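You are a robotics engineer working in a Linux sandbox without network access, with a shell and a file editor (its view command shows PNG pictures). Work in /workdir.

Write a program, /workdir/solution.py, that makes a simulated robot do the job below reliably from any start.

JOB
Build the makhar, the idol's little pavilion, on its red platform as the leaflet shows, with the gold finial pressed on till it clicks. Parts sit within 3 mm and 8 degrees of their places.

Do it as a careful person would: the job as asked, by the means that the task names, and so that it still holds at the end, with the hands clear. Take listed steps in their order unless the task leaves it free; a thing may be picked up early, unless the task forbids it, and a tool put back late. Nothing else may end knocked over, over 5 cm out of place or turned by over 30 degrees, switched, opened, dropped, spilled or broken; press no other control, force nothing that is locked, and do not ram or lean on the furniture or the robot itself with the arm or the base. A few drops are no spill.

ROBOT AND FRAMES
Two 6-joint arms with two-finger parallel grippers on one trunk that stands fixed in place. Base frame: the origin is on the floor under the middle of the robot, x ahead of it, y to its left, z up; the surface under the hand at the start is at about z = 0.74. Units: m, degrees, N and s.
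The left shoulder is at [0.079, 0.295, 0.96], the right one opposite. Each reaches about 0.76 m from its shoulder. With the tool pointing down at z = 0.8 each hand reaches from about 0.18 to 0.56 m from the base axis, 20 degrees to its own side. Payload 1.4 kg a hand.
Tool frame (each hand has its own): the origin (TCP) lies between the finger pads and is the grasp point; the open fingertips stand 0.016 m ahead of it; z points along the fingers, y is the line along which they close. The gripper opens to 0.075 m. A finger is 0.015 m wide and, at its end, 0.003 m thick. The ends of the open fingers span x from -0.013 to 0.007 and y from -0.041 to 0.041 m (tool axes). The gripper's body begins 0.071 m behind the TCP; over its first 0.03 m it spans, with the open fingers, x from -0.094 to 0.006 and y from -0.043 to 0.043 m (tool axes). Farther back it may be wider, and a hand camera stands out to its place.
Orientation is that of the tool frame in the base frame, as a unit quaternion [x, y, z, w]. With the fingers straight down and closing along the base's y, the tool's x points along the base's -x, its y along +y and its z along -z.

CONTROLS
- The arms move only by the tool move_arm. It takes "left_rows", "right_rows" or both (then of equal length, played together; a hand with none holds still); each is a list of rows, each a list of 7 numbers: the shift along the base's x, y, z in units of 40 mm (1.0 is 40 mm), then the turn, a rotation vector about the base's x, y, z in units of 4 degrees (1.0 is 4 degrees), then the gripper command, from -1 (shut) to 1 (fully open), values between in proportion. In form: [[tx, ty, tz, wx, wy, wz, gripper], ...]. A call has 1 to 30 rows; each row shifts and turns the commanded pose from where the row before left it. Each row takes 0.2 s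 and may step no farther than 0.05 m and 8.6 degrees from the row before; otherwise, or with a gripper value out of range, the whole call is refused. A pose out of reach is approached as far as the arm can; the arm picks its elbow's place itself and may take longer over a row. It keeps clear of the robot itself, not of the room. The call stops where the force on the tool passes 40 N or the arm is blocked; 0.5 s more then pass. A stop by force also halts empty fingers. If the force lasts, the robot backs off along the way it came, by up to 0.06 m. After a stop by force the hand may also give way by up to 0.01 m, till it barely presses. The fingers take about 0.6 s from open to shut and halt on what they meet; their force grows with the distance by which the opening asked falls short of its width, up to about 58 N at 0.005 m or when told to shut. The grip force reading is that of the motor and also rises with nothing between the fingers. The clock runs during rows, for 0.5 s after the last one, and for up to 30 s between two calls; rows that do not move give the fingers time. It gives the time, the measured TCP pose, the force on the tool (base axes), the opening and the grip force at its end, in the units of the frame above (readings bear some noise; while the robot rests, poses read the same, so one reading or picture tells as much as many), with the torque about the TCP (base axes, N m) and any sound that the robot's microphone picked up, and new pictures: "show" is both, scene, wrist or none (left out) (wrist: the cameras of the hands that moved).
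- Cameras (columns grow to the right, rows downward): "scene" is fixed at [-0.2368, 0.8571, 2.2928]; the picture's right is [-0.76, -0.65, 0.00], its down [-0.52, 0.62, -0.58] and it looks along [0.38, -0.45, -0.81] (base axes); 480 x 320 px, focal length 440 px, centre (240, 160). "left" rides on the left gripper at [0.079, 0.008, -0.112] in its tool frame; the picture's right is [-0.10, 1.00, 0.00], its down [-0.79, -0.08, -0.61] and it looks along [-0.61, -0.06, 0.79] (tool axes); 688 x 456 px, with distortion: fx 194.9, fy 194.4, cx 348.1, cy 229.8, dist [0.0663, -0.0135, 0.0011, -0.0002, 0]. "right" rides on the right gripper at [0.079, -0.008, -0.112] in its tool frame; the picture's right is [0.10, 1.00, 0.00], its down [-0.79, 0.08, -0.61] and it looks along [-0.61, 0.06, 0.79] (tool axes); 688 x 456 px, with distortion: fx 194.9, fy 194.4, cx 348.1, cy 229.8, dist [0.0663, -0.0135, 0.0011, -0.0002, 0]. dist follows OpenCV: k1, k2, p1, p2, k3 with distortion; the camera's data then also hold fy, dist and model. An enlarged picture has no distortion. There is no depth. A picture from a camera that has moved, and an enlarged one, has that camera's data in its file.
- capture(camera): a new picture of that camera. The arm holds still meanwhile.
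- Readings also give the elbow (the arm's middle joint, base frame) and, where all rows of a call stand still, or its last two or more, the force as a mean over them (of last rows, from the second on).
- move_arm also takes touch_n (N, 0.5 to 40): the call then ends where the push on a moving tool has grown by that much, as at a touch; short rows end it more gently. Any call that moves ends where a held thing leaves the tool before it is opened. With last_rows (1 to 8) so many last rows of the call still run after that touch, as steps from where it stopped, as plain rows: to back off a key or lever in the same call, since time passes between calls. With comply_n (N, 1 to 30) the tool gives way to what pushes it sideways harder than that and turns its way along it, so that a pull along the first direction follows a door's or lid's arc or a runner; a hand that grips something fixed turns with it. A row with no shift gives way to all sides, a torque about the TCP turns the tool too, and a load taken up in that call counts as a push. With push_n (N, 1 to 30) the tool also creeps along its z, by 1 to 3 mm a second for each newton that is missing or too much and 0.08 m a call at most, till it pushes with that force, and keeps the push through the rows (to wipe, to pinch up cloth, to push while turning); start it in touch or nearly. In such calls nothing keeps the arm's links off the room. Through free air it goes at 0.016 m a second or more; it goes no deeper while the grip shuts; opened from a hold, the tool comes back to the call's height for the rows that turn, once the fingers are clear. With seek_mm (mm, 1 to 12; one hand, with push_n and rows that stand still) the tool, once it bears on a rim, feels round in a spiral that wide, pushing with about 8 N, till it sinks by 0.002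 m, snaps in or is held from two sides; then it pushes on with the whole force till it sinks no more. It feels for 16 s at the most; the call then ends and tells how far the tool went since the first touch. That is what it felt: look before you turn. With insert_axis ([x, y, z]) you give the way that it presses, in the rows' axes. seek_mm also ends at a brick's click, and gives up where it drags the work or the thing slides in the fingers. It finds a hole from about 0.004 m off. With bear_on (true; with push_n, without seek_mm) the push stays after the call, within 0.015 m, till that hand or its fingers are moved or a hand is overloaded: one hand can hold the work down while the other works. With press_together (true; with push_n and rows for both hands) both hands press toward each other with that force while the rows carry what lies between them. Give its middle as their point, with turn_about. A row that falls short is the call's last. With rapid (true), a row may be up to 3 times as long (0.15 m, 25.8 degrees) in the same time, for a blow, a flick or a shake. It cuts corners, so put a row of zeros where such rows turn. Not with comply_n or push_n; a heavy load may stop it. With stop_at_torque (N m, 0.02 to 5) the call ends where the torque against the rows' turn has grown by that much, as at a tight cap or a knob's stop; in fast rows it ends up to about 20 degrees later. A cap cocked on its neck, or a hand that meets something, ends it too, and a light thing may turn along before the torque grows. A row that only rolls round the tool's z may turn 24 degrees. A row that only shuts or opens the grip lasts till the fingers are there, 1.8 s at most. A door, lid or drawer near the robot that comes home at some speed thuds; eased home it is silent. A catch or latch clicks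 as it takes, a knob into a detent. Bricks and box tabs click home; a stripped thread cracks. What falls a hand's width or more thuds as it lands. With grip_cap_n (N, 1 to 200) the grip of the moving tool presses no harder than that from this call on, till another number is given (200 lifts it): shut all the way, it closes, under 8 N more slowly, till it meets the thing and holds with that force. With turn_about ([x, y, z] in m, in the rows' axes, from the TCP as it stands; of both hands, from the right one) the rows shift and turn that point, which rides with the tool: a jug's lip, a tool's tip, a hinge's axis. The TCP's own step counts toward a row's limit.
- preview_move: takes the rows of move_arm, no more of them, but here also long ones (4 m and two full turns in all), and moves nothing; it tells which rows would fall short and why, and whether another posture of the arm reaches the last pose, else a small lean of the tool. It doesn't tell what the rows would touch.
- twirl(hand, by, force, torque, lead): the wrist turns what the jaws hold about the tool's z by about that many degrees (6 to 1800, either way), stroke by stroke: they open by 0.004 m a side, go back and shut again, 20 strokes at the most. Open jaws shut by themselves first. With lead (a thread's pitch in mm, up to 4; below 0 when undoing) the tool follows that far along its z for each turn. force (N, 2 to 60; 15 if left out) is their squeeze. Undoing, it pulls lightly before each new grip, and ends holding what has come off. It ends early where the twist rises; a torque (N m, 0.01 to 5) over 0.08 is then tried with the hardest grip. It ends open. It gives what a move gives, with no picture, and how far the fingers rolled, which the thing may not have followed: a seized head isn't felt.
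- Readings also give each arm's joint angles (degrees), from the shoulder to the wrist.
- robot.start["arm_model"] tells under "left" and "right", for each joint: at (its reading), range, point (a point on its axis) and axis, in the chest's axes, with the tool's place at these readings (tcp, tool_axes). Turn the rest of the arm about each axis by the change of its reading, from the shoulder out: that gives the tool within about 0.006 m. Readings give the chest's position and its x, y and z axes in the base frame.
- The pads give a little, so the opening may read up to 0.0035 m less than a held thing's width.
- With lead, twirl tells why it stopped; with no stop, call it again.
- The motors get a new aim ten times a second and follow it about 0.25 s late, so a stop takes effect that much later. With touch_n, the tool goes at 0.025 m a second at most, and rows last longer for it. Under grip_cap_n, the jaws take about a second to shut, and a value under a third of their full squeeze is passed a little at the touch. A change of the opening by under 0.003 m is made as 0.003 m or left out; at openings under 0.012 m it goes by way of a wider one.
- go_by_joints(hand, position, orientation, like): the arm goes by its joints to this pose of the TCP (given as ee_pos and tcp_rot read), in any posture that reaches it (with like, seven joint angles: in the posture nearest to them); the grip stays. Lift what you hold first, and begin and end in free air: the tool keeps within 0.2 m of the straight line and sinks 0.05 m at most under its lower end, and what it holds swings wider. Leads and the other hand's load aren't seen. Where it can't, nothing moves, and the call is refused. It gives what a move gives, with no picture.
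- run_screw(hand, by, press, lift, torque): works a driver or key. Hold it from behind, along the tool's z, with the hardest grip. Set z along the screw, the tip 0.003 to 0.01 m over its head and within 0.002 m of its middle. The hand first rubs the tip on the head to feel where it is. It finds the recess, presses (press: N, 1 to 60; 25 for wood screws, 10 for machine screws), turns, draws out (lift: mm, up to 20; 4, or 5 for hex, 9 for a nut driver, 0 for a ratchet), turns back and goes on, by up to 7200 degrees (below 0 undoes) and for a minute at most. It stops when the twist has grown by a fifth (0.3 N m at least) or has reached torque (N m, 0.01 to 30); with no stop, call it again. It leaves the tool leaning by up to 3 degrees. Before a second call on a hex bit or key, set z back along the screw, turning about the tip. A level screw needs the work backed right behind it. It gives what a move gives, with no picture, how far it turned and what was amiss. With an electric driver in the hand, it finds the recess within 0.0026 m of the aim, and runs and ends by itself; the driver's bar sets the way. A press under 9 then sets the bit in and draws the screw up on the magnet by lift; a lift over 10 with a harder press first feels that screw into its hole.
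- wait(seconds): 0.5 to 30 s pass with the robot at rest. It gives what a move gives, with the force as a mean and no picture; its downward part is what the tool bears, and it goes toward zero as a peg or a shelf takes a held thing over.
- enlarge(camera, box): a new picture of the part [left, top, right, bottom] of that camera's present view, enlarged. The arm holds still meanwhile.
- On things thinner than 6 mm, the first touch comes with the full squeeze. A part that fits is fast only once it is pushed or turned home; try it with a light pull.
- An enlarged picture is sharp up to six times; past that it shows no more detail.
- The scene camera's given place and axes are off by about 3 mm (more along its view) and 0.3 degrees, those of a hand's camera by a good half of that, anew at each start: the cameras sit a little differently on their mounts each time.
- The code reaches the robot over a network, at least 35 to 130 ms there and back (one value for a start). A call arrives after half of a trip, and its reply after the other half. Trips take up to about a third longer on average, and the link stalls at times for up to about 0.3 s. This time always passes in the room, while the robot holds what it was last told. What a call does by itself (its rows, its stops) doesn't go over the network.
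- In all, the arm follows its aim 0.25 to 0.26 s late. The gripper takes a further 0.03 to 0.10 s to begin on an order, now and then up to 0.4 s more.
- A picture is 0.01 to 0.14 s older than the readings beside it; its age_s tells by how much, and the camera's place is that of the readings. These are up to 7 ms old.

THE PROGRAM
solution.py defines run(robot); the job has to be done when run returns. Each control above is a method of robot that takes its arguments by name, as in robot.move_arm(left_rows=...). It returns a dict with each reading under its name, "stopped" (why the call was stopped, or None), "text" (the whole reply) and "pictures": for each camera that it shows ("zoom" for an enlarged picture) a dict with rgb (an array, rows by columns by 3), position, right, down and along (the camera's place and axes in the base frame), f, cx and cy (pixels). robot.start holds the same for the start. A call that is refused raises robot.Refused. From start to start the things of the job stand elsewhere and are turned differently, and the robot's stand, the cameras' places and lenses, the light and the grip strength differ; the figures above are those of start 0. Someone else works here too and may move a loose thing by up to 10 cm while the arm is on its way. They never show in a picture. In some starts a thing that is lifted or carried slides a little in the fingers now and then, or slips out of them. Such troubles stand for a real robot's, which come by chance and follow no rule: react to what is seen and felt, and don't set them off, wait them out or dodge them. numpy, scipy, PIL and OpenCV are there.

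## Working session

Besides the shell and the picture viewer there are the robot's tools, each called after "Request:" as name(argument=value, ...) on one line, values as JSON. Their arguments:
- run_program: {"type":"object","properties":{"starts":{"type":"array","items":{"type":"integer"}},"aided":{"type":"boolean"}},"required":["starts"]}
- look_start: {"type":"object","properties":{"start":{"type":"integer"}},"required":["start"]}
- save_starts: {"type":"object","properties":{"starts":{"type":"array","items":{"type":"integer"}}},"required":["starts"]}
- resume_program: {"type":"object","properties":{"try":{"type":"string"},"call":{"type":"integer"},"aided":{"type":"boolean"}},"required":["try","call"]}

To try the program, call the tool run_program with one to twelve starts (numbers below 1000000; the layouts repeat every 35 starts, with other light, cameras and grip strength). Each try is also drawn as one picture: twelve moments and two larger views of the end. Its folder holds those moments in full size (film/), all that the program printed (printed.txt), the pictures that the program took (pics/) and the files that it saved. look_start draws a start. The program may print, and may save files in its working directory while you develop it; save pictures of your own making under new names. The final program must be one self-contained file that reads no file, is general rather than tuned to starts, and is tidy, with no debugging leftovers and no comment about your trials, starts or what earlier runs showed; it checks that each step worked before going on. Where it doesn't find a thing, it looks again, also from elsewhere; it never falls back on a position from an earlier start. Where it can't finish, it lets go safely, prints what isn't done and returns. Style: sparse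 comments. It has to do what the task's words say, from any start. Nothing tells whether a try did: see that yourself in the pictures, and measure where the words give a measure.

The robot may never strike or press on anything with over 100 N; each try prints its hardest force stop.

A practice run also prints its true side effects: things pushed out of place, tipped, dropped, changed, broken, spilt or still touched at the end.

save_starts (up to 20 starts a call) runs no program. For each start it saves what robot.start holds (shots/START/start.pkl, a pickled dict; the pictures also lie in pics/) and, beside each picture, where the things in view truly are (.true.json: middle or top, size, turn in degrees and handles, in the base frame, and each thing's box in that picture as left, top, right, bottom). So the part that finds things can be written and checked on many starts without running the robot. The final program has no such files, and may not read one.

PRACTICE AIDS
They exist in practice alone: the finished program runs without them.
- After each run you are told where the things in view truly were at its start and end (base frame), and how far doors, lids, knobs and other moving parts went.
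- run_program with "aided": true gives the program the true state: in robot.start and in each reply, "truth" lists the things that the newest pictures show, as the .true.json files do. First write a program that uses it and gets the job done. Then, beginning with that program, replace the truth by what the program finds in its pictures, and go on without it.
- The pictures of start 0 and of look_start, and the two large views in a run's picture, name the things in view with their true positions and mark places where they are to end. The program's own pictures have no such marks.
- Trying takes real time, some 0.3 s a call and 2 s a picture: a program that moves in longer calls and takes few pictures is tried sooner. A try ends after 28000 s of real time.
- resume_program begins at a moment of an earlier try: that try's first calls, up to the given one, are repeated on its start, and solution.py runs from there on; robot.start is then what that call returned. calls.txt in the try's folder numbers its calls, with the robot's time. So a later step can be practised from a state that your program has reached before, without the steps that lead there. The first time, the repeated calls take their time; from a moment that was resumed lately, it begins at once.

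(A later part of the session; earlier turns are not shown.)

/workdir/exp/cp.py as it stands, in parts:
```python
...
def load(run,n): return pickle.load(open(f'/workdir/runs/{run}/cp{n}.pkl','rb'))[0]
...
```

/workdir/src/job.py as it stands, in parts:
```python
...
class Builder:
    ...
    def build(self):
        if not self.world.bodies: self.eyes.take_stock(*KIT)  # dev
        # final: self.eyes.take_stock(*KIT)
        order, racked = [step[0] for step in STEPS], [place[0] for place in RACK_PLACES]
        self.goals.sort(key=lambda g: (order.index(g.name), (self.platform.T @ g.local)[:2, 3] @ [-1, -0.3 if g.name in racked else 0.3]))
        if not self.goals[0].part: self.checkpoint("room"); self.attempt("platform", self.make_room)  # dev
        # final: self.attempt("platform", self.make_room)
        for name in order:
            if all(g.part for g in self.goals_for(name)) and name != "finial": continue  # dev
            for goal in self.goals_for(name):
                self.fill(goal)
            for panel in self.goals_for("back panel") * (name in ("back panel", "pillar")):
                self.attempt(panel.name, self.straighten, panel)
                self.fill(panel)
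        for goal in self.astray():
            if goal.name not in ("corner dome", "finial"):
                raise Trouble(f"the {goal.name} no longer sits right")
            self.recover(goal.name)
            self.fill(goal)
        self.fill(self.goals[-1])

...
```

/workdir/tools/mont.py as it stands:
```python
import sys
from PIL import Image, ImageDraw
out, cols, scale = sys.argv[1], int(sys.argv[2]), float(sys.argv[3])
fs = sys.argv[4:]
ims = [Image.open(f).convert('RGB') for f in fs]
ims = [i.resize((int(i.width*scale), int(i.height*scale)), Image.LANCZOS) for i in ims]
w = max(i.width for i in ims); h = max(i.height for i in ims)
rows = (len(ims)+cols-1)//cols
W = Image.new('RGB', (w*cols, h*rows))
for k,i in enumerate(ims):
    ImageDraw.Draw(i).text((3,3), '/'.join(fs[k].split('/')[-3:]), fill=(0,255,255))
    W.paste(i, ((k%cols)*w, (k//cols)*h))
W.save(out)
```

```bash
cd /workdir; cat src/eyes.py
```

```text
from arms import *
from contextlib import suppress

# tool position, heading and lean of the left hand; the right hand's are mirrored
TOUR = [(0.30, 0.28, 1.02, 0, 15), (0.29, 0.09, 1.0, -10, 20), (0.42, 0.14, 1.03, -45, 30), (0.46, 0.34, 1.04, 15, 30),
        (0.36, 0.50, 1.0, 50, 5), (0.27, 0.36, 0.98, -40, -5)]
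WIDE = np.array([[70, 0], [618, 363]])
KIT = {"platform": 1, "roof": 1, "rack": 1, "board": 1, "leaflet": 1, "back panel": 1, "arch": 2, "pillar": 4, "beam": 2,
       "railing": 2, "seat": 1, "orange dome": 1, "green dome": 1, "corner dome": 4, "finial": 1}
YELLOWS = ("seat", "corner dome", "finial")
FAMILY = [RED, ORANGE, YELLOW, YELLOW, GREEN, CREAM, WOOD, HOLE, BLACK]
CUBE = box(1, 1, (-1, 1))


def on_table(points):
    return (points[..., 0] > 0.16) & (points[..., 0] < 0.86) & (abs(points[..., 1]) < 0.85)


def white_balance(picture):
    """Gains that give the table top its usual colour."""
    u = np.stack(grid(np.arange(0, picture.size[0], 4), np.arange(0, picture.size[1] // 2, 4)), 1)
    spots = picture.on_plane(u, TABLE)
    u = u[on_table(spots) & (spots[:, 0] > 0.3)]
    c = picture.rgb[u[:, 1], u[:, 0]] + 1.0
    c = c[(c.max(1) < 248) & (c.min(1) > 0.62 * c.max(1))]
    if len(c) < 100:
        return np.ones(3)
    c = c[c[:, 2] > 0.6 * np.percentile(c[:, 2], 90)]
    gains = np.clip([1.04, 1, 0.89] / np.median(c / c[:, 1:2], 0), 0.85, 1.18)
    return gains / gains.min()


@lru_cache(None)
def postures(name):
    """Many easy tool poses over the table."""
    q = np.random.default_rng(1).uniform(LOW, HIGH, (60000, 6)) * [0.75, 0.7, 1, 1, 0.6, 0.85]
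    T = forward(BASE[name], q[strain(q) < 0.7])
    return T[(abs(T[:, 2, 3] - 1.02) < 0.2) & (T[:, 0, 3] > 0.18) & (T[:, 2, 2] < 0.2) & (T[:, 0, 2] > -0.5)]


class Eyes:
    def __init__(self, arms):
        self.arms, self.robot, self.world = arms, arms.robot, arms.world
        self.recent, self.moment = [], None
        for hand in self.world.hands.values():
            hand.lens = self.robot.start["pictures"][hand.name]
            hand.mount, hand.mount_known = inv(hand.read) @ camera_pose(hand.lens), False
            hand.finder = Picture(hand.lens, hand.camera)
            hand.gains = white_balance(hand.finder)

    def tour(self, hand):
        side = np.sign(hand.base[1])
        return [tool_pose([x, side * y, z], side * rad(yaw), rad(lean)) for x, y, z, yaw, lean in TOUR]

    def frame(self, hand, points):
        """The box round some points in the hand camera's own, distorted picture."""
        p, lens = apply(inv(hand.camera), points), hand.lens
        xy = np.clip(p[:, :2] / np.maximum(p[:, 2:], 0.01), -1.7, 1.7)
        r2 = np.minimum((xy ** 2).sum(1, keepdims=True), 3.5)
        u = lens["f"] * xy * (1 + lens["dist"][0] * r2 + lens["dist"][1] * r2 ** 2) + [lens["cx"], lens["cy"]]
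        return np.clip([u.min(0) - 3, u.max(0) + 3], 0, hand.finder.size)

    def shoot(self, hand, need):
        """An enlarged picture that covers the box `need`; one that was taken since the last move may serve."""
        if self.moment is not self.arms.reply:
            self.recent, self.moment = [], self.arms.reply
        size = hand.finder.size
        half = size / 2 * max(1 / 6, *(need[1] - need[0]) / size)
        for taker, (lo, hi), picture in self.recent:
            if taker is hand and (lo <= need[0]).all() and (hi >= need[1]).all() and hi[0] - lo[0] < 3 * half[0]:
                picture.T = hand.camera
                return picture
        middle = np.clip(need.mean(0), half, size - half)
        cut = np.array([np.floor(middle - half), np.ceil(middle + half)]).clip(0, size)
        reply = self.robot.enlarge(camera=hand.name, box=[int(v) for v in cut.ravel()])
        picture = Picture(reply["pictures"]["zoom"], hand.camera, hand.gains)
        picture.number = keep.shots, hand.gains; keep.shots += 1  # dev
        self.recent = [(hand, cut, picture)] + self.recent[:5]
        return picture

    def check_mount(self, hand):
        """Corrects the camera's place on the hand by where it sees the fingertips."""
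        if not hand.mount_known and hand.width > OPEN - 0.4 * MM:
            picture = self.shoot(hand, self.frame(hand, apply(hand.T, box(20, 58, (-20, 26), (-5, 0)) * MM)))
            picture.T = hand.mount
            fit = picture.fit(JAWS, np.eye(4), np.diag(loose(2.5, 0.03)), [])
            note("MOUNT", hand.name, round(fit.quality, 2), fit.T[:3, 3] / MM)  # dev
            if fit.quality > 0.75:
                hand.mount, hand.mount_known = inv(fit.T) @ hand.mount, True

    def sees(self, hand, body):
        """The points of a body's outline that are in view, and their share of the whole."""
        eye = hand.camera[:3, 3]
        points = apply(body.T, body.shape.edges(apply(inv(body.T), eye))[:, :3])
        points = points[::1 + len(points) // 60]
        hand.finder.T = hand.camera
        u = hand.finder.project(points)[0]
        seen = (abs(u - hand.finder.c) < 0.45 * hand.finder.size).all(1)
        seen &= first_hit(eye, unit(points - eye), self.world.screens(hand, body.centre, body))[0] > norm(points - eye, axis=1) - 0.003
        return points[seen], seen.mean()

    def viewpoint(self, hand, bodies, elevation, unlike, distance=0.2, keep_off=None):
        """A tool pose that shows some bodies well, from another side than the places `unlike`."""
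        target, now = np.mean([b.centre for b in bodies], 0), hand.T
        tools = np.concatenate([[now], postures(hand.name)])
        cameras = tools @ hand.mount
        to = target - cameras[:, :3, 3]
        x, y, z = np.einsum("nij,ni->jn", cameras[:, :3, :3], unit(to))
        reach = distance + 0.7 * max(b.shape.radius for b in bodies)
        cost = (np.log(norm(to, axis=1) / reach) / 0.5) ** 2 + 1.5 * x ** 2 + 3 * (y + 0.3) ** 2 + 9 * (z < 0.6)
        cost += ((deg(np.arcsin(-unit(to)[:, 2])) - elevation) / 28) ** 2 + sum(1.5 * (unit(to) @ unit(target - p)) ** 2 for p in unlike)
        q, route = joints(hand.root, tools, stretch=True), self.arms.route(hand)
        cost[1:] += 0.3 + 1.2 * route.length(q[1:], q[0])
        route.others = route.others if keep_off is None else keep_off.reshape(-1, 4)
        order = np.argsort(cost)[:150]
        best = np.inf, None
        for k in order[route.gaps(q[order])[0].min(1) > 0.03]:
            if cost[k] < best[0]:
                hand.T = tools[k]
                best = min(best, (cost[k] + 5 * np.mean([(1 - self.sees(hand, b)[1]) ** 2 for b in bodies]), k))
        hand.T = now
        return best[0], None if best[1] is None else tools[best[1]]

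    def visit(self, hand, T):
        """Takes a camera to a pose. If there's no way there, the view from where it got to has to do."""
        hand.jaw = OPEN
        with suppress(Trouble):
            if T is not None and norm(T - hand.T) > 0.01:
                self.arms.go(hand, T)

    def approach(self, body, elevation=55, distance=0.2):
        """Brings the camera of a free hand to where it shows a body well, from a new side."""
        free = [hand for hand in self.world.hands.values() if not hand.load]
        views = [(*self.viewpoint(hand, [body], elevation, body.views[-3:], distance), hand) for hand in free]
        _, T, hand = min(views, key=lambda view: view[0])
        self.visit(hand, T)
        body.views.append(hand.camera[:3, 3])
        return hand

    def look(self, hand, body):
        """Measures a body. Returns whether it is there; None if it's out of view."""
        points, share = self.sees(hand, body)
        if share < 0.2 or len(points) < 4:
            return None
        margin = 3 * np.sqrt(np.diag(self.world.spread(body, hand))[:3]) + 0.004
        picture = self.shoot(hand, self.frame(hand, (points[:, None] + margin * CUBE).reshape(-1, 3)))
        before = body.T, hand.T  # dev
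        fit = self.world.track(picture, hand, body)
        fit.shape = body.shape  # dev
        note("LOOK", hand.name, body.name, "share %.2f n %d q %.2f s %.0f" % (share, fit.count, fit.quality, fit.surprise), difference(before[0], apply(before[0], body.shape.centre), fit.T) * np.repeat([1000, 57.3], 3), getattr(fit, "shaken", "") if fit.good else "MISS", keep(picture, fit))  # dev
        if not fit.good and (share < 0.45 or fit.count < 30 or norm(body.centre - picture.T[:3, 3]) > 0.55):
            return None
        body.misses += not fit.good
        return fit.good or (None if fit.quality > 0.4 and body.hits > 1 else False)

    def blobs(self, hand, paint, level):
        """Where on a level lie patches of a paint that no known thing explains, and their areas."""
        picture = self.shoot(hand, WIDE)
        mask = (cv2.blur(PAINTS[paint, colour_index(picture.rgb)], (3, 3)) > (0.8 if paint == WOOD else 0.45)).astype(np.uint8)
        u = np.argwhere(mask)[:, ::-1]
        spots = picture.on_plane(u, level + 0.012)
        stray = ~on_table(spots) if level == TABLE else norm(spots - self.world.named("roof")[0].T[:3, 3], axis=1) > 0.13
        mask[u[stray, 1], u[stray, 0]] = 0
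        for shape, T in self.world.things(*[b for b in self.world.bodies if b.doubtful]):
            for solid in shape.solids:
                corners, z = picture.project(apply(T, solid.points))
                if z.min() > 0.01 and (FAMILY[solid.paint] == paint or solid.paint == CREAM and paint in (YELLOW, RED)):
                    hull = cv2.convexHull(np.rint(corners).astype(np.int32))
                    cv2.polylines(cv2.fillConvexPoly(mask, hull, 0), [hull], True, 0, 3)
        mask = cv2.morphologyEx(mask, cv2.MORPH_CLOSE, np.ones((3, 3)))
        mask = cv2.morphologyEx(mask, cv2.MORPH_OPEN, np.ones((3, 3)))
        count, labels = cv2.connectedComponents(mask)
        found = []
        for k in range(1, count):
            u = np.argwhere(labels == k)[:, ::-1]
            spots = picture.on_plane(u, level + 0.012)
            spot = np.average(spots, 0, picture.project(spots)[1] ** 3)
            ray = spot - picture.T[:3, 3]
            found.append((spot, len(u) * (ray @ picture.T[:3, 2]) ** 3 / norm(ray) / picture.f ** 2))
        return sorted(found, key=lambda blob: -blob[1])

    def trials(self, hand, spot, shape):
        """Fits of a shape in its resting poses on the ray to `spot`."""
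        eye, fixed = hand.camera[:3, 3], shape.name in FIXTURES

        def along(height):
            return eye + (spot - eye) * (height - eye[2]) / (spot[2] - eye[2])

        grounds = [TABLE if fixed else self.world.ground(along(spot[2] + 0.008) + 0.6 * shape.radius * out) for out in spokes(5)]
        grounds += [TABLE + 0.012] * 5 * (not fixed and not self.world.named("board" if spot[1] > 0 else "rack"))
        ground, uneven, poses = np.mean(grounds), np.ptp(grounds) > 0.003 or shape.name == "arch", []
        for k, T in enumerate(shape.rests):
            yaws = np.arange(0, 360 if k else 360 / len(symmetries(shape)), 20 if shape.radius < 0.03 else 10 if k else 7.5)
            yaws = {"rack": [0], "board": [0], "leaflet": [-98, -90, -82]}.get(shape.name, yaws)
            poses.append(pose(along(ground + apply(T, shape.middle)[2]) * [1, 1, 0] + ground * UP, yaw=rad(yaws)) @ T)
        corners = np.vstack([apply(T, shape.middle + 1.35 * (shape.corners - shape.middle)) for T in np.vstack(poses)])
        picture = self.shoot(hand, self.frame(hand, corners))
        k = int(np.log2(max(shape.radius * picture.f / picture.project(spot)[1] / 13, 1)))
        exact = fixed and shape.name != "leaflet"
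        variances = loose(0.2, [0.1, 0.1, 6]) if exact else loose(5, 9) if uneven else loose(1, [2, 2, 9])
        variances[:2] = max(0.015, shape.radius / 6) ** 2
        prior = np.linalg.inv(np.diag(variances) + self.world.spread(hand, None, spot))
        rough = [sorted((picture.sweep(shape, T, k) for T in group), key=lambda found: -found[0])[:3] for group in poses]
        passes = [(j, 9) for j in range(max(k - 2, 1), -1, -1)] + [(0, 5)]
        screens = self.world.screens(hand, spot, *[b for b in self.world.bodies if b.doubtful or b.parent and fixed])
        starts = [T for group in rough for rank, (score, T) in enumerate(group) if score >= (0.85 if rank else 0.5) * max(g[0][0] for g in rough)]
        tilts = [0 * UP] + list(rad(13) * spokes(6)) * (uneven and not shape.round)
        for T, tilt in [(T, tilt) for T in starts for tilt in tilts]:
            fit = picture.refine(shape, T, prior, np.r_[0, 0, 0, tilt], screens, passes)
            fit.quality *= fit.count > 0.6 * len(picture.outline(shape, fit.T, [], 3)[0])
            if shape.name == "seat" and abs(fit.T[2, 2]) > 0.7:
                fit.quality *= picture.speckled(apply(fit.T, shape.centre) + 0.009 * UP, 0.016) == (fit.T[2, 2] > 0)
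            fit.shape, fit.guess, fit.variances = shape, T, variances
            fit.picture = picture  # dev
            yield fit

    def fallen_pillars(self, hand, level):
        """Fits of a pillar that lies with its yellow bands on two unexplained patches."""
        shape, variances = SHAPES["pillar"], loose(8, 6)
        bands = [spot for spot, area in self.blobs(hand, YELLOW, level) if area < 7e-4][:10]
        for a, b in [(a, b) for a in bands for b in bands if 0.12 < norm(a - b) < 0.19]:
            a, b = (hand.camera[:3, 3] + (p - hand.camera[:3, 3]) * min(1, 0.1425 / norm(a - b)) for p in (a, b))
            T = pose(a, Rotation.align_vectors([b - a], [UP])[0].as_matrix()) @ pose(-0.0035 * UP)
            T = shifted(T, 0.009 * unit(a + b - 2 * hand.camera[:3, 3]))
            picture = self.shoot(hand, self.frame(hand, np.vstack([p + 0.03 * CUBE for p in apply(T, [shape.lo, shape.hi])])))
            fit = picture.fit(shape, T, np.diag(variances), self.world.screens(hand, a, *[b for b in self.world.bodies if b.doubtful]))
            fit.shape, fit.guess, fit.variances = shape, T, variances
            fit.picture = picture  # dev
            yield fit

    def identify(self, hand, spot, shapes):
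        return self.adopt(hand, [fit for shape in shapes for fit in self.trials(hand, spot, shape)])

    def adopt(self, hand, fits):
        """Adds the best of some fits to the known things, if it is good."""
        if not fits:
            return None
        fit = max(fits, key=lambda f: (f.quality - 0.45 - 0.003 * f.surprise + 0.05 * (f.T[2, 2] > 0.8)) * f.count)
        name, world = fit.shape.name, self.world
        note("IDENT", hand.name, fit.T[:3, 3].round(3), name, "n %d q %.2f s %.0f tilt %.0f" % (fit.count, fit.quality, fit.surprise, deg(np.arccos(min(1, fit.T[2, 2])))), {s.name: round(float(max(f.quality for f in fits if f.shape is s)), 2) for s in {f.shape for f in fits}}, keep(fit.picture, fit))  # dev
        if fit.quality < 0.63 or fit.count < 30 or fit.surprise > 40 or not (fit.shape.round or name in self.missing()):
            return None
        body = world.add(name, fit.T if name == "leaflet" else fit.guess, fit.variances)
        if name != "leaflet":
            world.sighted(body, hand, fit)
        for old in sorted([b for b in world.bodies if b.doubtful], key=lambda b: norm(b.centre - body.centre)):
            same = FAMILY[old.shape.paint] == FAMILY[body.shape.paint] and norm(old.centre - body.centre) < 0.02
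            if same or old.name == name and len(world.named(name)) > KIT[name]:
                world.forget(old, body)
        if name == "rack":
            parts = [world.add(part, body.T @ pose(np.array([x, y, z]) * MM, yaw=rad(yaw)), loose([1.5, 1.5, 0.5], 0.7), body)
                     for part, x, y, z, yaw in RACK_PLACES]
            self.confirm(hand, parts)
            if sum(b.hits - 2 * b.misses for b in parts) < 2:
                for wrong in set(parts + [body]) & set(world.bodies):
                    world.forget(wrong)
        return body

    def missing(self):
        return [name for name, count in KIT.items() if sum(not b.doubtful for b in self.world.named(name)) < count]

    def confirm(self, hand, bodies):
        """Measures some bodies, and forgets those that are mostly missed."""
        for body in sorted(bodies, key=lambda b: list(KIT).index(b.name)):
            bears = body.placed or any(b.parent is body for b in self.world.bodies)
            if body.name != "leaflet" and self.look(hand, body) is False and body.misses > max(2 * body.hits - 2, 1) and not bears:
                note("FORGET", body.name)  # dev
                self.world.forget(body)

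    def search(self, hand, level=TABLE):
        """Looks for the missing things in what this hand's camera shows now."""
        if "pillar" in self.missing() and self.world.named("rack"):
            self.adopt(hand, list(self.fallen_pillars(hand, level)))
        for turn_, paint in enumerate((RED, WOOD, RED, ORANGE, GREEN, YELLOW)):
            names = [name for name in KIT if FAMILY[SHAPES[name].paint] == paint and (turn_ or name == "platform")]
            for spot, area in self.blobs(hand, paint, level)[:9] if set(names) & set(self.missing()) else ():
                barred = ["rack" if spot[1] > 0 else "board"] + [name for name in FIXTURES if name not in self.missing()]
                barred += [place[0] for place in RACK_PLACES if not self.world.named("rack")]
                shapes = [SHAPES[name] for name in names if 0.25 < area / SHAPES[name].area < 2.6 and name not in barred]
                if any(s.name in self.missing() for s in shapes) and norm(spot - hand.camera[:3, 3]) < 0.66 + 8 * area:
                    self.identify(hand, spot, shapes)

    def survey(self, needed):
        """Tours the table with the free hands until each needed thing has been seen from two places."""
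        for k in range(len(TOUR)):
            for hand in [hand for hand in self.world.hands.values() if not hand.load]:
                if k > (len(needed) > 2) and not needed & set(self.missing()) and all(b.hits > 1 or b.name == "leaflet" for b in self.world.bodies):
                    return
                self.visit(hand, self.tour(hand)[k])
                note("TOUR", hand.name, k, self.missing() if k else "")  # dev
                self.check_mount(hand)
                loose_ = [b for b in self.world.bodies if not b.placed and not isinstance(b.parent, Hand)]
                self.confirm(hand, [b for b in loose_ if b.hits < 3 or b.misses or b.name in ("platform", "roof", "rack")])
                self.search(hand)

    def inspect(self, body):
        """Tells from close by what a small yellow part is, and which way up."""
        hand = self.approach(body)
        body.misses += 1
        found = self.identify(hand, body.centre, [SHAPES[name] for name in YELLOWS if (name == "seat") == (body.name == "seat")])
        if found:
            found.views, found.hits = body.views, body.hits + 1
        else:
            body.misses -= 1
            self.confirm(hand, [body])

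    def take_stock(self, *needed):
        """Searches until the needed things are found: first where they were last, then all over the table."""
        world, needed = self.world, set(needed)
        for again in range(3):
            for body in [b for b in world.bodies if b.doubtful] * 2:
                if body in world.bodies and body.doubtful:
                    hand = self.approach(body, 65, 0.32)
                    self.confirm(hand, {body, *world.named("platform")})
                    self.search(hand)
            for roof in world.named("roof"):
                if roof.placed and needed & set(self.missing()):
                    self.search(self.approach(roof, 35), roof.T[2, 3] + 0.006)
            if needed & set(self.missing()):
                self.survey(needed)
            unsure = again and set(YELLOWS) & set(self.missing())
            for body in sorted(world.named(*YELLOWS), key=lambda b: b.centre[1]):
                if body.parent is None and body in world.bodies and not body.doubtful and (unsure or not body.views):
                    self.inspect(body)
            if not needed & set(self.missing()):
                return
```

```bash
cd /workdir; cat src/world.py; cat exp/devrun.py exp/sol_dev.py; cat tools/ev.sh tools/log.sh tools/ed.py
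```

```text
from sight import *
from scipy.linalg import block_diag


def skew(p):
    return np.array([[0, -p[2], p[1]], [p[2], 0, -p[0]], [-p[1], p[0], 0]])


def about(point, R=np.eye(3)):
    """Takes a twist about `point`, in the axes R, to one about the room's origin."""
    return np.block([[R, skew(point) @ R], [np.zeros((3, 3)), R]])


def loose(shift, turn):
    """Variances of a twist from its spreads in mm and degrees."""
    return np.r_[np.broadcast_to(shift, 3) * MM, rad(np.broadcast_to(turn, 3))] ** 2


class Body:
    def __init__(self, shape, slots):
        self.shape, self.name, self.slots = shape, shape.name, slots
        self.parent, self.local = None, np.eye(4)
        self.placed, self.hits, self.misses, self.views = False, 0, 0, []

    @property
    def T(self):
        return self.local if self.parent is None else self.parent.T @ self.local

    @property
    def centre(self):
        return apply(self.T, self.shape.centre)

    @property
    def doubtful(self):
        return self.misses > (self.name in FIXTURES and self.hits > 2) and not self.placed and self.shape.paint != WOOD

    def give(self, amount):
        """Variances of a twist that moves its outer parts by so many mm."""
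        return loose(amount, min(deg(amount * MM / self.shape.radius), 10))

    def axes(self):
        return about(self.T[:3, 3], np.eye(3) if self.parent is None else self.parent.T[:3, :3])

    def twist(self, size):
        J = np.zeros((6, size)) if self.parent is None else self.parent.twist(size)
        J[:, self.slots] = self.axes()
        return J

    def nudge(self, d):
        self.local = moved(self.local, self.local[:3, 3], d)


class Hand:
    """An arm's readings and a linear model of how its true pose differs from them."""

    # wander, joint zeros, sag, play, the arm's mount, the tool's mount
    WANDER = loose(0.6, 0.12)
    SPREAD = np.r_[WANDER, rad([0.5, 0.8, 0.8, 2.5, 2, 2]) ** 2, rad([0.35] * 5) ** 2, rad([0.04] * 6) ** 2, loose([9, 5, 4], 0.5), loose(3, 1.0)]
    USUAL = np.r_[np.zeros(12), rad([0.35, 0.15, 0.6, 0.45, 0]), rad([-0.14, -0.04, 0, -0.02, -0.08, -0.03]), np.zeros(4), rad(-0.6), np.zeros(7)]

    def __init__(self, name, slots):
        self.name, self.slots, self.base = name, slots, BASE[name]
        self.error = self.USUAL
        self.q, self.play, self.width = None, np.zeros(6), 0.075
        self.load, self.mount, self.shunned = None, None, []

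    @property
    def root(self):
        return self.base + self.error[23:26]

    @property
    def camera(self):
        return self.T @ self.mount

    def take(self, reply):
        self.read = pose(reply[self.name + "_ee_pos"], Rotation.from_quat(reply[self.name + "_tcp_rot"]).as_matrix())
        self.width = reply[self.name + "_width"]
        a = reply[self.name + "_joint angles"]
        way = -1 if self.name == "left" else 1
        q = rad([way * a[0], a[1], a[3], a[4], way * (90 - a[5]), way * a[6]])
        travel = np.zeros(6) if self.q is None else q - self.q
        self.q, self.play = q, np.clip(self.play + travel / rad(0.2), -1, 1)
        self.features = self.terms(q)
        self.nudge(0)
        return abs(travel).max()

    def terms(self, q):
        elbow, wrist, hub, p, R = frames(self.base, q)
        side = np.array([-np.sin(q[0]), np.cos(q[0]), 0])
        axes = np.array([UP, side, side, side, unit(np.cross(hub - wrist, side)), R[:, 2]])
        pivots = np.array([self.base, self.base + SHOULDER * np.cross(side, UP), elbow, wrist, hub, hub])
        J = np.vstack([np.cross(axes, p - pivots).T, axes.T])
        palm = hub + 0.07 * R[:, 2] + 0.01 * R[:, 0]
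        weights = np.array([palm, (palm + wrist + elbow) / 3, (palm + wrist) / 2, palm, palm, palm])
        load = (np.cross(weights - pivots, -UP) * axes).sum(1) / [1, 0.3, 0.3, 0.15, 0.1, 0.05]
        return np.hstack([np.eye(6), J, (J * load)[:, 1:], J * self.play, about(self.base - p), about(np.zeros(3), R)])

    def nudge(self, d):
        self.error = self.error + d
        self.T = moved(self.read, self.read[:3, 3], self.features @ self.error)

    def joints_for(self, T):
        """The joint readings at which the tool truly has the pose T."""
        q, read = self.q, T
        for base in (self.root, self.base, self.base, self.base):
            found = joints(base, read, stretch=True)
            q = np.clip(found, LOW, HIGH)
            read = read @ inv(moved(read, read[:3, 3], self.terms(found) @ self.error)) @ T
        return q

    def twist(self, size):
        J = np.zeros((6, size))
        J[:, self.slots] = about(self.T[:3, 3]) @ self.features
        return J

    def pieces(self):
        return [(PALM, self.T)] + [(FINGERS[way], self.T @ pose([0, way * self.width / 2, 0])) for way in (-1, 1)]


class World:
    """A Kalman filter over the errors of both arms and the poses of all things."""

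    def __init__(self):
        self.cov, self.bodies, self.spare = np.zeros((0, 0)), [], []
        self.hands = {name: Hand(name, self.grow(Hand.SPREAD)) for name in HANDS}

    def grow(self, variances):
        n = len(self.cov)
        self.cov = np.pad(self.cov, (0, len(variances)))
        slots = np.arange(n, len(self.cov))
        self.cov[slots, slots] = variances
        return slots

    def add(self, name, T, variances, parent=None):
        body = Body(SHAPES[name], self.spare.pop() if self.spare else self.grow(variances))
        self.bodies.append(body)
        self.put(body, T, variances, parent)
        return body

    def forget(self, body, heir=None):
        for other in self.bodies:
            if other.parent is body:
                other.parent = heir
        self.bodies.remove(body)
        self.spare.append(body.slots)

    def named(self, *names):
        return [b for b in self.bodies if b.name in names]

    def things(self, *without):
        return [(b.shape, b.T) for b in self.bodies if b not in without] + [(TRUNK, np.eye(4))]

    def other(self, hand):
        return next(h for h in self.hands.values() if h is not hand)

    def put(self, body, T, variances, parent=None):
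        body.parent, body.local = parent, T if parent is None else inv(parent.T) @ T
        self.cov[body.slots] = self.cov[:, body.slots] = 0
        self.cov[body.slots, body.slots] = variances

    def attach(self, body, parent):
        """Lets a body ride on another body, a hand or (None) the table from now on."""
        n, T = len(self.cov), body.T
        J = body.twist(n) - (0 if parent is None else parent.twist(n))
        body.parent, body.local = parent, T if parent is None else inv(parent.T) @ T
        change = np.eye(n)
        change[body.slots] = np.linalg.solve(body.axes(), J)
        self.cov = change @ self.cov @ change.T

    def loosen(self, body, variances, frame=None):
        A = np.eye(6) if frame is None else np.linalg.solve(body.axes(), about(frame[:3, 3], frame[:3, :3]))
        self.cov[np.ix_(body.slots, body.slots)] += (A * variances) @ A.T

    def take(self, reply):
        for hand in self.hands.values():
            travel = hand.take(reply)
            keep = np.exp(-travel / rad(25)) * (0.97 if travel > rad(0.15) else 0.998)
            s = hand.slots[:6]
            self.cov[s] *= keep
            self.cov[:, s] *= keep
            self.cov[s, s] += (1 - keep ** 2) * Hand.WANDER
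            hand.error[:6] *= keep
            hand.nudge(0)

    def relative(self, body, other, centre):
        n = len(self.cov)
        return about(-centre) @ (body.twist(n) - (0 if other is None else other.twist(n)))

    def spread(self, body, other=None, centre=None):
        H = self.relative(body, other, body.centre if centre is None else centre)
        return H @ self.cov @ H.T

    def measure(self, body, other, T, info, centre=None):
        """Takes in that `body` was found at T, as seen from `other` where that is believed to be."""
        seen = T if other is None else inv(other.T) @ T
        centre = body.centre if centre is None else centre
        total = np.zeros(len(self.cov))
        for _ in range(3):
            H = self.relative(body, other, centre)
            gain = self.cov @ H.T @ np.linalg.solve(np.eye(6) + info @ H @ self.cov @ H.T, info)
            step = gain @ (difference(body.T, centre, seen if other is None else other.T @ seen) + H @ total) - total
            total += step
            for thing in self.bodies + list(self.hands.values()):
                thing.nudge(step[thing.slots])
            if abs(step).max() < 0.004:
                break
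        self.cov -= gain @ H @ self.cov
        self.cov = (self.cov + self.cov.T) / 2

    def screens(self, hand, point, *without):
        """All that can hide something at `point` from a hand's camera."""
        things = self.things(*without, *[b for b in self.under(point) if b.name != "rack" and not any(w.parent for w in without)])
        for h in self.hands.values():
            things += h.pieces() + ([] if h is hand else [(STALK, h.T)])
        return things

    def sighted(self, body, hand, fit):
        """Takes in a fit. Its distance is only as good as the part's size is known."""
        ray = np.r_[body.centre - hand.camera[:3, 3], 0, 0, 0] * 0.1 * MM / body.shape.radius
        noise = np.outer(ray, ray) + np.diag(body.give(1.2 if body.shape.paint == WOOD else 0.1) * [1, 1, 1, 4, 4, 4])
        info = np.linalg.solve(np.eye(6) + fit.info @ noise, fit.info)
        d = difference(body.T, body.centre, fit.T)
        for amount in (0.4, 0.8, 1.5, 3, 6, 12):
            if d @ np.linalg.solve(np.eye(6) + info @ self.spread(body, hand), info @ d) < 22:
                break
            self.shake(body, amount)
            self.cov[hand.slots[:6], hand.slots[:6]] += 0.4 * Hand.WANDER * (body.parent is not hand)
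            fit.shaken = amount  # dev
        self.measure(body, hand, fit.T, info)
        body.hits, body.misses = body.hits + 1, 0

    def shake(self, body, amount):
        """Allows for a body having moved by about so many mm."""
        if isinstance(body.parent, Hand):
            self.loosen(body, body.give(amount) * [1, 0.02, 1, 0.05, 1, 0.05], body.parent.T)
        else:
            self.loosen(body, body.give(amount) * ([1, 1, 0, 0, 0, 1] if body.name in FIXTURES else 1), pose(body.centre))

    def clamp(self, body, hand, spot, axis):
        """Takes in that the fingers have centred a body at `spot` and lined up its `axis`."""
        self.shake(body, 1)
        self.attach(body, hand)
        hand.load, line = body, hand.T[:3, 1]
        self.loosen(body, loose([0, 3, 0], [3, 0, 3]), pose(spot, hand.T[:3, :3]))
        if body.shape.round or body.name == "roof":
            axis = unit(np.cross(np.cross(body.T[:3, 2], line), body.T[:3, 2]))
        d = np.r_[(hand.T[:3, 3] - spot) @ line * line, np.cross(axis, line)]
        across = np.outer(line, line)
        info = block_diag(across / (0.25 * MM) ** 2, (np.eye(3) - across) / rad(3 if "dome" in body.name or body.name == "finial" else 0.6) ** 2)
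        self.measure(body, hand, moved(body.T, spot, d), info, spot)

    def track(self, picture, hand, body):
        """Fits a body where it's believed to be, and farther round if that fails."""
        picture.T, keep, best = hand.camera, np.eye(6), None
        keep[3:, 3:] -= np.outer(body.T[:3, 2], body.T[:3, 2]) * body.shape.round
        spread, screens = self.spread(body, hand), self.screens(hand, body.centre, body)
        for amount, doubt in ((0.3, 0), (2, 0.08), (6, 0.13)):
            fit = picture.fit(body.shape, body.T, keep @ (spread + np.diag(body.give(amount))) @ keep, screens)
            taken = any(norm(apply(fit.T, body.shape.centre) - b.centre) < 0.012 for b in self.named(body.name) if b is not body)
            fit.worth = fit.quality - doubt * (1 + (body.placed or body.name == "platform")) - 0.002 * fit.surprise - taken
            best = fit if best is None or fit.worth > best.worth and fit.count > 0.7 * best.count else best
            if best.worth > 0.68 or best.count < 30:
                break
        if body.name == "platform" and body.hits < 6:
            turned = picture.fit(body.shape, best.T @ turn(UP, 180), spread + np.diag(body.give(0.3)), screens)
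            if turned.quality > best.quality + 0.03:
                body.local, turned.worth, best = body.local @ turn(UP, 180), best.worth + turned.quality - best.quality, turned
        best.good = bool(best.worth > 0.52)
        if best.good:
            self.sighted(body, hand, best)
        return best

    def under(self, point):
        flat = [b for b in self.named("platform", "rack", "board", "roof") if b.T[2, 3] < max(TABLE + 0.03, point[2] * b.placed)]
        return [b for b in flat if (abs(apply(inv(b.T), point)) < b.shape.solids[0].hi)[:2].all()]

    def ground(self, point, *without):
        return max([b.T[2, 3] + b.shape.solids[0].hi[2] for b in self.under(point) if b not in without] + [TABLE])

    def rest(self, body):
        """Takes in that a body lies still on its ground, if that agrees with what was seen."""
        if body.shape.round:
            body.local = body.local @ pose(yaw=np.arctan2(body.T[2, 1], body.T[2, 0]))
        middle, noise = apply(body.T, body.shape.middle), loose(0.5, 0.7)[2:5]
        spread = self.spread(body, None, middle)[2:5, 2:5] + np.diag(noise)
        for T in (T @ turn(UP, angle) for T in body.shape.rests for angle in (0, 180)):
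            up = body.T[:3, :3] @ T[2, :3]
            d = np.r_[0, 0, self.ground(middle, body) + apply(T, body.shape.middle)[2] - middle[2], np.cross(up, UP)]
            if up[2] > 0 and d[2:5] @ np.linalg.solve(spread, d[2:5]) < 16:
                return self.measure(body, None, moved(body.T, middle, d), np.diag(np.r_[0, 0, 1 / noise, 0]), middle)
"""development wrapper: logs, overlays, checkpoints"""
import sys,os,pickle,time,traceback,shutil
os.environ['OPENBLAS_NUM_THREADS']='1'
def main(robot,resume=None,stop=None,hook=None):
    shutil.copytree('/workdir/src','src',ignore=shutil.ignore_patterns('__pycache__'))
    sys.path[:0]=[os.path.abspath('src'),'/workdir/exp']
    import job,draw
    from job import note,keep
    note.file=open('out.txt','w'); os.mkdir('k'); keep.folder='k'; t=time.time()
    class Stop(Exception): pass
    def checkpoint(B,name,*more):
        n=note.calls+keep.shots; r=B.arms.robot; recent=B.eyes.recent
        B.arms.robot=B.eyes.robot=None; B.eyes.recent=[]
        pickle.dump((B,note.calls,keep.shots,more),open(f'cp{n}.pkl','wb'))
        B.arms.robot=B.eyes.robot=r; B.eyes.recent=recent
        note('CHECKPOINT',name,'real %d cpu %d sim %d'%(time.time()-t,time.process_time(),B.arms.reply['time_s']))
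        if name==stop or os.path.exists('/workdir/STOP') or os.path.exists('STOP'): raise Stop
    job.Builder.checkpoint=checkpoint; more=()
    ev=open('events.pkl','wb'); depth=[0]
    def enc(W,v):
        if isinstance(v,job.Body): return ('body',int(v.slots[0]))
        if isinstance(v,job.Hand): return ('hand',v.name)
        if isinstance(v,job.Picture): return ('pic',v.number,v.f,v.c)
        if isinstance(v,dict): return ('val',{k:x for k,x in v.items() if k!='pictures'})
        return ('val',v)
    def wrap(name):
        f=getattr(job.World,name)
        def g(W,*a):
            if not depth[0]: pickle.dump((note.calls+keep.shots,name,[enc(W,v) for v in a]),ev); ev.flush()
            depth[0]+=1
            try: return f(W,*a)
            finally: depth[0]-=1
        setattr(job.World,name,g)
    for name in 'take track attach shake clamp rest add forget put measure loosen'.split(): wrap(name)
    if resume:
        B,note.calls,keep.shots,more=pickle.load(open(resume,'rb')); B.arms.robot=B.eyes.robot=robot
    else: B=job.Builder(robot)
    try: hook(B,job,*more) if hook else B.run() if hasattr(B,'run') else B.build()
    except Stop: pass
    except Exception: note('CRASH',traceback.format_exc()); print(traceback.format_exc()[-80:])
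    import resource
    note('END placed',sum(g.part is not None for g in B.goals),'real %d cpu %d sim %d mem %d'%(time.time()-t,time.process_time(),B.arms.reply['time_s'],resource.getrusage(0).ru_maxrss/1024))
    pickle.dump(keep.log,open('keep.pkl','wb'))
import sys
sys.path.insert(0,'/workdir/exp')
import devrun
def run(robot):
    devrun.main(robot)
#!/bin/bash
# notable events of a run
for d in /workdir/runs/$1_*; do echo "== ${d##*_}: $(grep -E "TROUBLE|CLICK|CRASH|END|TEXT|PREVIEW|BLOCKED|FORGET|FINAL \[\(|MISS" $d/out.txt | grep -v "heard: snap" | sed -E 's/ share.*MISS.*/ MISS/; s/ +/ /g; s/np.float64//g; s/array//g; s/ real.*cpu/ cpu/; s/ sim.*//; s/LOOK (l|r)[a-z]+/\1/' | cut -c1-${2:-110} | uniq -f1 | head -${3:-16} | tr '\n' '|')"; done
#!/bin/bash
# log.sh run_start from to [regex]
awk -v a=$2 -v b=$3 '$1>=a && $1<=b' /workdir/runs/$1/out.txt | sed -E 's/^([0-9]+ STEP [a-z]+ [01]) .*\|/\1/; s/ +/ /g; s/\[ /[/g; s/ \]/]/g; s/share //' | grep -E "${4:-.}" | cut -c1-160
def sub(f,a,b,n=1):
    f='/workdir/src/'+f+'.py' if '/' not in f else f
    s=open(f).read(); assert s.count(a)>=1,(f,a); assert n==0 or s.count(a)==n,(f,a,s.count(a)); open(f,'w').write(s.replace(a,b))
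def between(f,a,b,new):
    """replace from the start of a up to the start of b (None: the end)"""
    f='/workdir/src/'+f+'.py' if '/' not in f else f
    s=open(f).read(); assert s.count(a)==1,(f,a,s.count(a)); i=s.index(a); j=len(s) if b is None else s.index(b,i+1); open(f,'w').write(s[:i]+new+s[j:])
```

```bash
cd /workdir; cat > tools/build.py <<'EOF'
"""concatenates src/ into one self-contained file"""
import re,sys
HEAD='''"""Builds the makhar on its platform, in the leaflet's order, and presses the finial on till it clicks.

The hand cameras find the parts by fitting their outlines. One filter keeps track of the parts and of the arms' errors.
Each part is lined up under both cameras, let down by feel, and looked at again before the next one is fetched.
"""
from contextlib import suppress
from copy import deepcopy
from functools import lru_cache

import cv2
import numpy as np
'''
TITLES=dict(kin="Poses and the arm's kinematics",shapes="The parts' shapes",sight="Fitting shapes to pictures",world="What is known",
            reach="Clearance, grasps and routes",arms="Moving",eyes="Looking",plans="Planning",job="The job")
imports,parts=set(),[]
for m,title in TITLES.items():
    out=[]
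    for l in open(f'/workdir/src/{m}.py').read().split('\n'):
        if l.rstrip().endswith('# dev'): continue
        if re.match(r'from \w+ import \*',l): continue
        if re.match(r'(from \S+ )?import ',l): imports.add(l); continue
        out.append(l.replace('# final: ',''))
    parts.append(f'# ---- {title} ----\n\n'+'\n'.join(out).strip('\n'))
extra=sorted(l for l in imports if l+'\n' not in HEAD)
merged={}
for l in extra:
    m=re.match(r'from (\S+) import (.*)',l); assert m,l
    merged.setdefault(m[1],set()).update(m[2].split(', '))
s=HEAD+''.join(f'from {k} import {", ".join(sorted(v))}\n' for k,v in sorted(merged.items()))+'\n'+'\n\n\n'.join(parts)+'\n'
s=re.sub(r'\n{4,}','\n\n\n',s)
s=re.sub(r'\n{3}(?=    )','\n\n',s)
compile(s,'solution.py','exec')
open(sys.argv[1] if len(sys.argv)>1 else '/workdir/solution.py','w').write(s)
print(len(s.split('\n')),'lines')
EOF
python tools/build.py /tmp/sol.py; head -30 /tmp/sol.py; python -m pyflakes /tmp/sol.py 2>&1 | head; grep -n "note\b\|keep\.\|# dev" /tmp/sol.py | head
```

```text
2340 lines
"""Builds the makhar on its platform, in the leaflet's order, and presses the finial on till it clicks.

The hand cameras find the parts by fitting their outlines. One filter keeps track of the parts and of the arms' errors.
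Each part is lined up under both cameras, let down by feel, and looked at again before the next one is fetched.
"""
from contextlib import suppress
from copy import deepcopy
from functools import lru_cache

import cv2
import numpy as np
from functools import cached_property, lru_cache
from scipy.linalg import block_diag
from scipy.spatial import ConvexHull, cKDTree
from scipy.spatial.transform import Rotation

# ---- Poses and the arm's kinematics ----

rad, deg = np.radians, np.degrees
X, Y, UP = np.eye(3)
norm = np.linalg.norm
HANDS = ("left", "right")


def unit(v):
    v = np.asarray(v, float)
    return v / np.maximum(np.linalg.norm(v, axis=-1, keepdims=True), 1e-12)


def rotation(w):
python3.13: No module named pyflakes
```

```bash
cd /workdir; tools/log.sh 021_start51 655 720 | grep -v STEP | head -50; echo; tools/log.sh 021_start46 945 1100 | grep -v STEP | head -20; python - <<'EOF'
import json,glob
for s in (16,11):
    f=glob.glob(f'/workdir/shots/{s}/pics/*scene.true.json')[0]
    d=json.load(open(f))
    d=d if isinstance(d,list) else d.get('things',d)
    for t in d:
        if any(k in t['name'] for k in ('finial','platform','arch')): print(s,t['name'],t.get('middle'),t.get('size'),t.get('turn'))
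EOF
```

```text
655 ENTRY [0.01 1.11 -5.54 -0.03 0.27 0.12]
658 SEATED [-0.3 0.31 0.08 -0.16 -0.17 0.11]
663 LOOK left arch 0.65 n 83 q 0.97 s 0 [0.32 0.41 -0.21 0.34 -0.3 -0.18] #297
664 LOOK right platform 0.29 n 187 q 0.81 s 7 [0.24 -1.13 0.04 -0.23 -0.05 0.02] #298
665 LOOK right arch 0.85 n 142 q 0.85 s 1 [0.6 0.09 -0.29 -0.37 -0.12 -0.17] #299
665 PLACED arch [0.94 0.25] [-0.82 0.4 0.22 0.16 -0.19 -0.06] 0
665 CHECKPOINT arch real 1055 cpu 45 sim 603
665 PLAN arch [2.7]
665 PICK arch right rest [0.6 -0.11 0.8] lean 60 grasp [17.44 0. 6.9] [0.87 0. -0.5]
667 TRAVEL right 3 [0.6 -0.15 0.82] [-2.67 3.68 -10.16 0.22 1.49 0.43] care 1
668 LOOK right arch 0.25 n 67 q 0.79 s 6 [2.07 -0.98 4.13 0.28 -0.42 0.96] 0.8 #300
670 LOOK right arch 0.64 n 70 q 0.83 s 3 [-0.53 1.46 0.34 1.64 0.48 0.07] 0.8 #301
677 TROUBLE the fingers don't get round the arch
677 PLAN arch [inf]
677 TROUBLE no arch can be brought to its place
677 PLAN arch [inf]
677 TROUBLE no arch can be brought to its place
677 PLAN arch [inf]
677 TROUBLE no arch can be brought to its place
677 PLAN arch [inf]
677 TROUBLE no arch can be brought to its place
677 PLAN arch [inf]
677 TROUBLE no arch can be brought to its place
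677 PLAN arch [inf]
677 TROUBLE no arch can be brought to its place
677 PLAN arch [inf]
677 TROUBLE no arch can be brought to its place
677 PLAN arch [inf]
677 TROUBLE no arch can be brought to its place
677 PLAN arch [inf]
677 TROUBLE no arch can be brought to its place
677 PLAN arch [inf]
677 TROUBLE no arch can be brought to its place
677 PLAN arch [inf]
677 TROUBLE no arch can be brought to its place
679 TRAVEL left 3 [0.26 0.44 1.03] [0.03 -2.43 0.69 -0.35 0.58 -0.11] care 1
681 TRAVEL right 2 [0.26 -0.44 1.03] [-1.99 5.35 1.13 0.67 0.24 0.34] care 1
681 END placed 11 real 1088 cpu 50 sim 634 mem 156

946 BEAR left 2.5 [0.2 -0.12 0.23 0. 0.44 -0.03] [-1.1, 0.5, 1.9] w 36.5
946 SEATED [0.05 -0.12 -0.05 0. 0.44 -0.03]
951 LOOK left green dome 0.90 n 136 q 0.91 s 2 [-0.48 0.36 -2.5 0.14 -0.33 -0.] #398
952 LOOK right platform 0.29 n 174 q 0.80 s 3 [0.59 0.29 0.36 0.01 -0.01 -0.02] #399
953 LOOK right green dome 0.93 n 97 q 0.83 s 10 [1.26 -0.03 0.78 -2.24 1.43 -0.] #400
953 PLACED green dome [1.29 1.02] [-0.11 -1. 0.8 -0.82 0.6 -0.] 0
953 CHECKPOINT finial real 1844 cpu 151 sim 935
953 PLAN finial [inf]
953 TROUBLE no finial can be brought to its place
953 PLAN finial [inf]
953 TROUBLE no finial can be brought to its place
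953 PLAN finial [inf]
953 TROUBLE no finial can be brought to its place
953 PLAN finial [inf]
953 TROUBLE no finial can be brought to its place
953 PLAN finial [inf]
953 TROUBLE no finial can be brought to its place
953 PLAN finial [inf]
953 TROUBLE no finial can be brought to its place
953 PLAN finial [inf]
16 red platform None [0.204, 0.16, 0.038] None
16 orange arch None [0.184, 0.022, 0.053] None
16 orange arch None [0.184, 0.022, 0.053] None
11 red platform None [0.204, 0.16, 0.038] None
11 orange arch None [0.184, 0.022, 0.053] None
11 orange arch None [0.184, 0.022, 0.053] None
```

```bash
cd /workdir; sed -i 's/^from functools import lru_cache$/from functools import cached_property, lru_cache/' tools/build.py; tools/log.sh 021_start51 665 678 | head -20; tools/log.sh 021_start51 0 200 "REHEARSE"; tools/log.sh 021_start46 0 200 "REHEARSE"; tools/log.sh 021_start36 636 670 | head -40; cat exp/cp.py; ls runs/021_start51/ runs/021_start51/film; python tools/mont.py /tmp/a.png 2 1 runs/021_start51/k/300.jpg runs/021_start51/k/301.jpg
```

```text
665 LOOK right arch 0.85 n 142 q 0.85 s 1 [0.6 0.09 -0.29 -0.37 -0.12 -0.17] #299
665 PLACED arch [0.94 0.25] [-0.82 0.4 0.22 0.16 -0.19 -0.06] 0
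665 CHECKPOINT arch real 1055 cpu 45 sim 603
665 PLAN arch [2.7]
665 PICK arch right rest [0.6 -0.11 0.8] lean 60 grasp [17.44 0. 6.9] [0.87 0. -0.5]
667 TRAVEL right 3 [0.6 -0.15 0.82] [-2.67 3.68 -10.16 0.22 1.49 0.43] care 1
668 LOOK right arch 0.25 n 67 q 0.79 s 6 [2.07 -0.98 4.13 0.28 -0.42 0.96] 0.8 #300
669 STEP right 0 [3.82 -1.36 5.11 0.03 -0.36 0.01]
670 LOOK right arch 0.64 n 70 q 0.83 s 3 [-0.53 1.46 0.34 1.64 0.48 0.07] 0.8 #301
671 STEP right 0 [4.68 2.52 8.68 0.23 -1.58 0.1]
672 STEP right 0 [-3.95 0.22 -2.14 0.03 0.9 0.21]
673 STEP right 0 [6.5 1.67 9.36 0.28 -1.81 0.22]
674 STEP right 0 [8.76 2.38 14.58 0.6 -2.5 0.1]
676 STEP right 0 [2.05 1.55 2.97 -0.11 -0.06 -0.07]
677 STEP right 0 [-2.86 -0.91 -9.27 -0.34 0.79 -0.47]
677 TROUBLE the fingers don't get round the arch
677 PLAN arch [inf]
677 TROUBLE no arch can be brought to its place
677 PLAN arch [inf]
677 TROUBLE no arch can be brought to its place
121 REHEARSE [('bac', 3.5), ('bea', 4.8), ('arc', 3.7), ('arc', 20.0), ('cor', 20.0)] None
102 REHEARSE [('bea', 2.0), ('fin', 20.0)] None
639 TRAVEL right 3 [0.55 -0.29 0.83] [2.01 0.99 5.46 0.01 -0.53 -0.37] care 1
640 LOOK right arch 0.89 n 148 q 0.92 s 16 [2.71 -1.76 0.38 -0.05 -0.17 -0.02] #281
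641 STEP right 0 [0.67 -0.54 4.25 -0.06 -0.44 0.09]
642 LOOK right arch 0.86 n 89 q 0.89 s 9 [-1.39 1.01 -0.52 0.08 0.22 0.14] #282
643 STEP right 0 [2.76 0.82 4.57 0.22 -0.67 -0.2]
644 STEP right 0 [-2.16 0.15 -2.15 0.34 0.93 0.05]
645 STEP right 0 [-1.11 0.54 -3.41 0.12 0.53 -0.03]
646 STEP right 0 [-0.4 -0.18 -4.36 0.09 0.09 -0.11]
648 STEP right 0 [0.52 2.02 -0.39 0.05 0.33 -0.16]
649 STEP right 0 [-0.33 1.19 -1.91 0.24 0.44 -0.17]
649 TROUBLE the fingers don't get round the arch
649 PLAN arch [2.2]
649 PICK arch right rest [0.55 -0.28 0.81] lean 22 grasp [-0.09 -0. 13.62] [-0.38 -0. -0.92]
653 TRAVEL right 3 [0.55 -0.3 0.85] [2.6 2.67 4.34 -0.45 -0.82 0.23] care 1
654 LOOK right arch 1.00 n 110 q 0.99 s 1 [2.08 -0.86 0.22 0.29 -0. -0.01] #283
655 STEP right 0 [0.14 0.39 0.23 -0.29 -0.3 -0.17]
656 LOOK right arch 0.93 n 147 q 0.99 s 6 [-0.61 1.07 0.52 0.08 -0.1 0.16] #284
657 STEP right 0 [0.91 0.18 3.02 -0.53 -0.31 -0.12]
658 STEP right 0 [0.34 -0.96 1.41 -0.29 0.11 -0.19]
659 WIDTH 21.1 for 22.0
660 STEP right 0 [-1.51 0.54 -5.76 0.15 0.81 0.]
661 STEP right 0 [0.61 -0.23 -0.15 -0.09 -0.22 0.03]
662 LOOK right arch 0.78 n 81 q 0.98 s 13 [0.06 -2.19 -5.07 -1.3 -0.37 0.07] #285
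662 HELD [4.51 1.04] width 20.9
662 INSERT arch right [0. -0.06 0.19] lean 24 [18.55 44.9 57.12 70.38 22.34 109.63]
662 OBSERVER [0.48 0.12 0.89]
664 TRAVEL left 3 [0.48 0.12 0.89] [-0.74 -0.74 2.9 -0.36 0.01 -0.19] care 1
665 LOOK left platform 0.26 n 150 q 0.89 s 2 [0.28 -0.13 -0.91 -0.17 -0.08 0.08] #286
667 TRAVEL left 2 [0.26 0.44 1.03] [0.44 -0.32 2.31 0.05 0.08 0.06] care 1
669 TRAVEL right 4 [0.49 -0.04 1.] [-2.21 -1.71 -6.49 -1.08 1.16 -0.06] care 1
669 OBSERVER [0.39 0.07 1.01]
import sys,pickle,glob,time; sys.path[:0]=['/workdir/src','/workdir/exp']
from job import *
np.set_printoptions(precision=3,suppress=True,linewidth=160)
def load(run,n): return pickle.load(open(f'/workdir/runs/{run}/cp{n}.pkl','rb'))[0]
def lean(T): return round(deg(np.arccos(-T[2,2])))
def full(site,things):
    """check every option"""
    for h in range(2):
        g,s=np.nonzero((site.cost[h]<np.inf)&~site.checked[h]); n=len(g)
        for k in range(0,n,50): site.check(h,g[k:k+50],s[k:k+50],things)
        print(site.kind,HANDS[h],'reach',n,'free',(site.cost[h]<np.inf).sum(),'best %.1f'%site.cost[h].min(), 'widths',sorted(set((site.grasps.widths[(site.cost[h]<np.inf).any(1)]*1000).round())))
    return site
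runs/021_start51/:
calls.txt
cp121.pkl
cp156.pkl
cp201.pkl
cp237.pkl
cp328.pkl
cp368.pkl
cp400.pkl
cp442.pkl
cp515.pkl
cp564.pkl
cp605.pkl
cp665.pkl
events.pkl
film
film.png
k
keep.pkl
out.txt
pics
printed.txt
solution.py
src

runs/021_start51/film:
00_0s.png
01_24s.png
02_51s.png
03_97s.png
04_121s.png
05_154s.png
06_192s.png
07_244s.png
08_303s.png
09_421s.png
10_521s.png
11_634s.png
```

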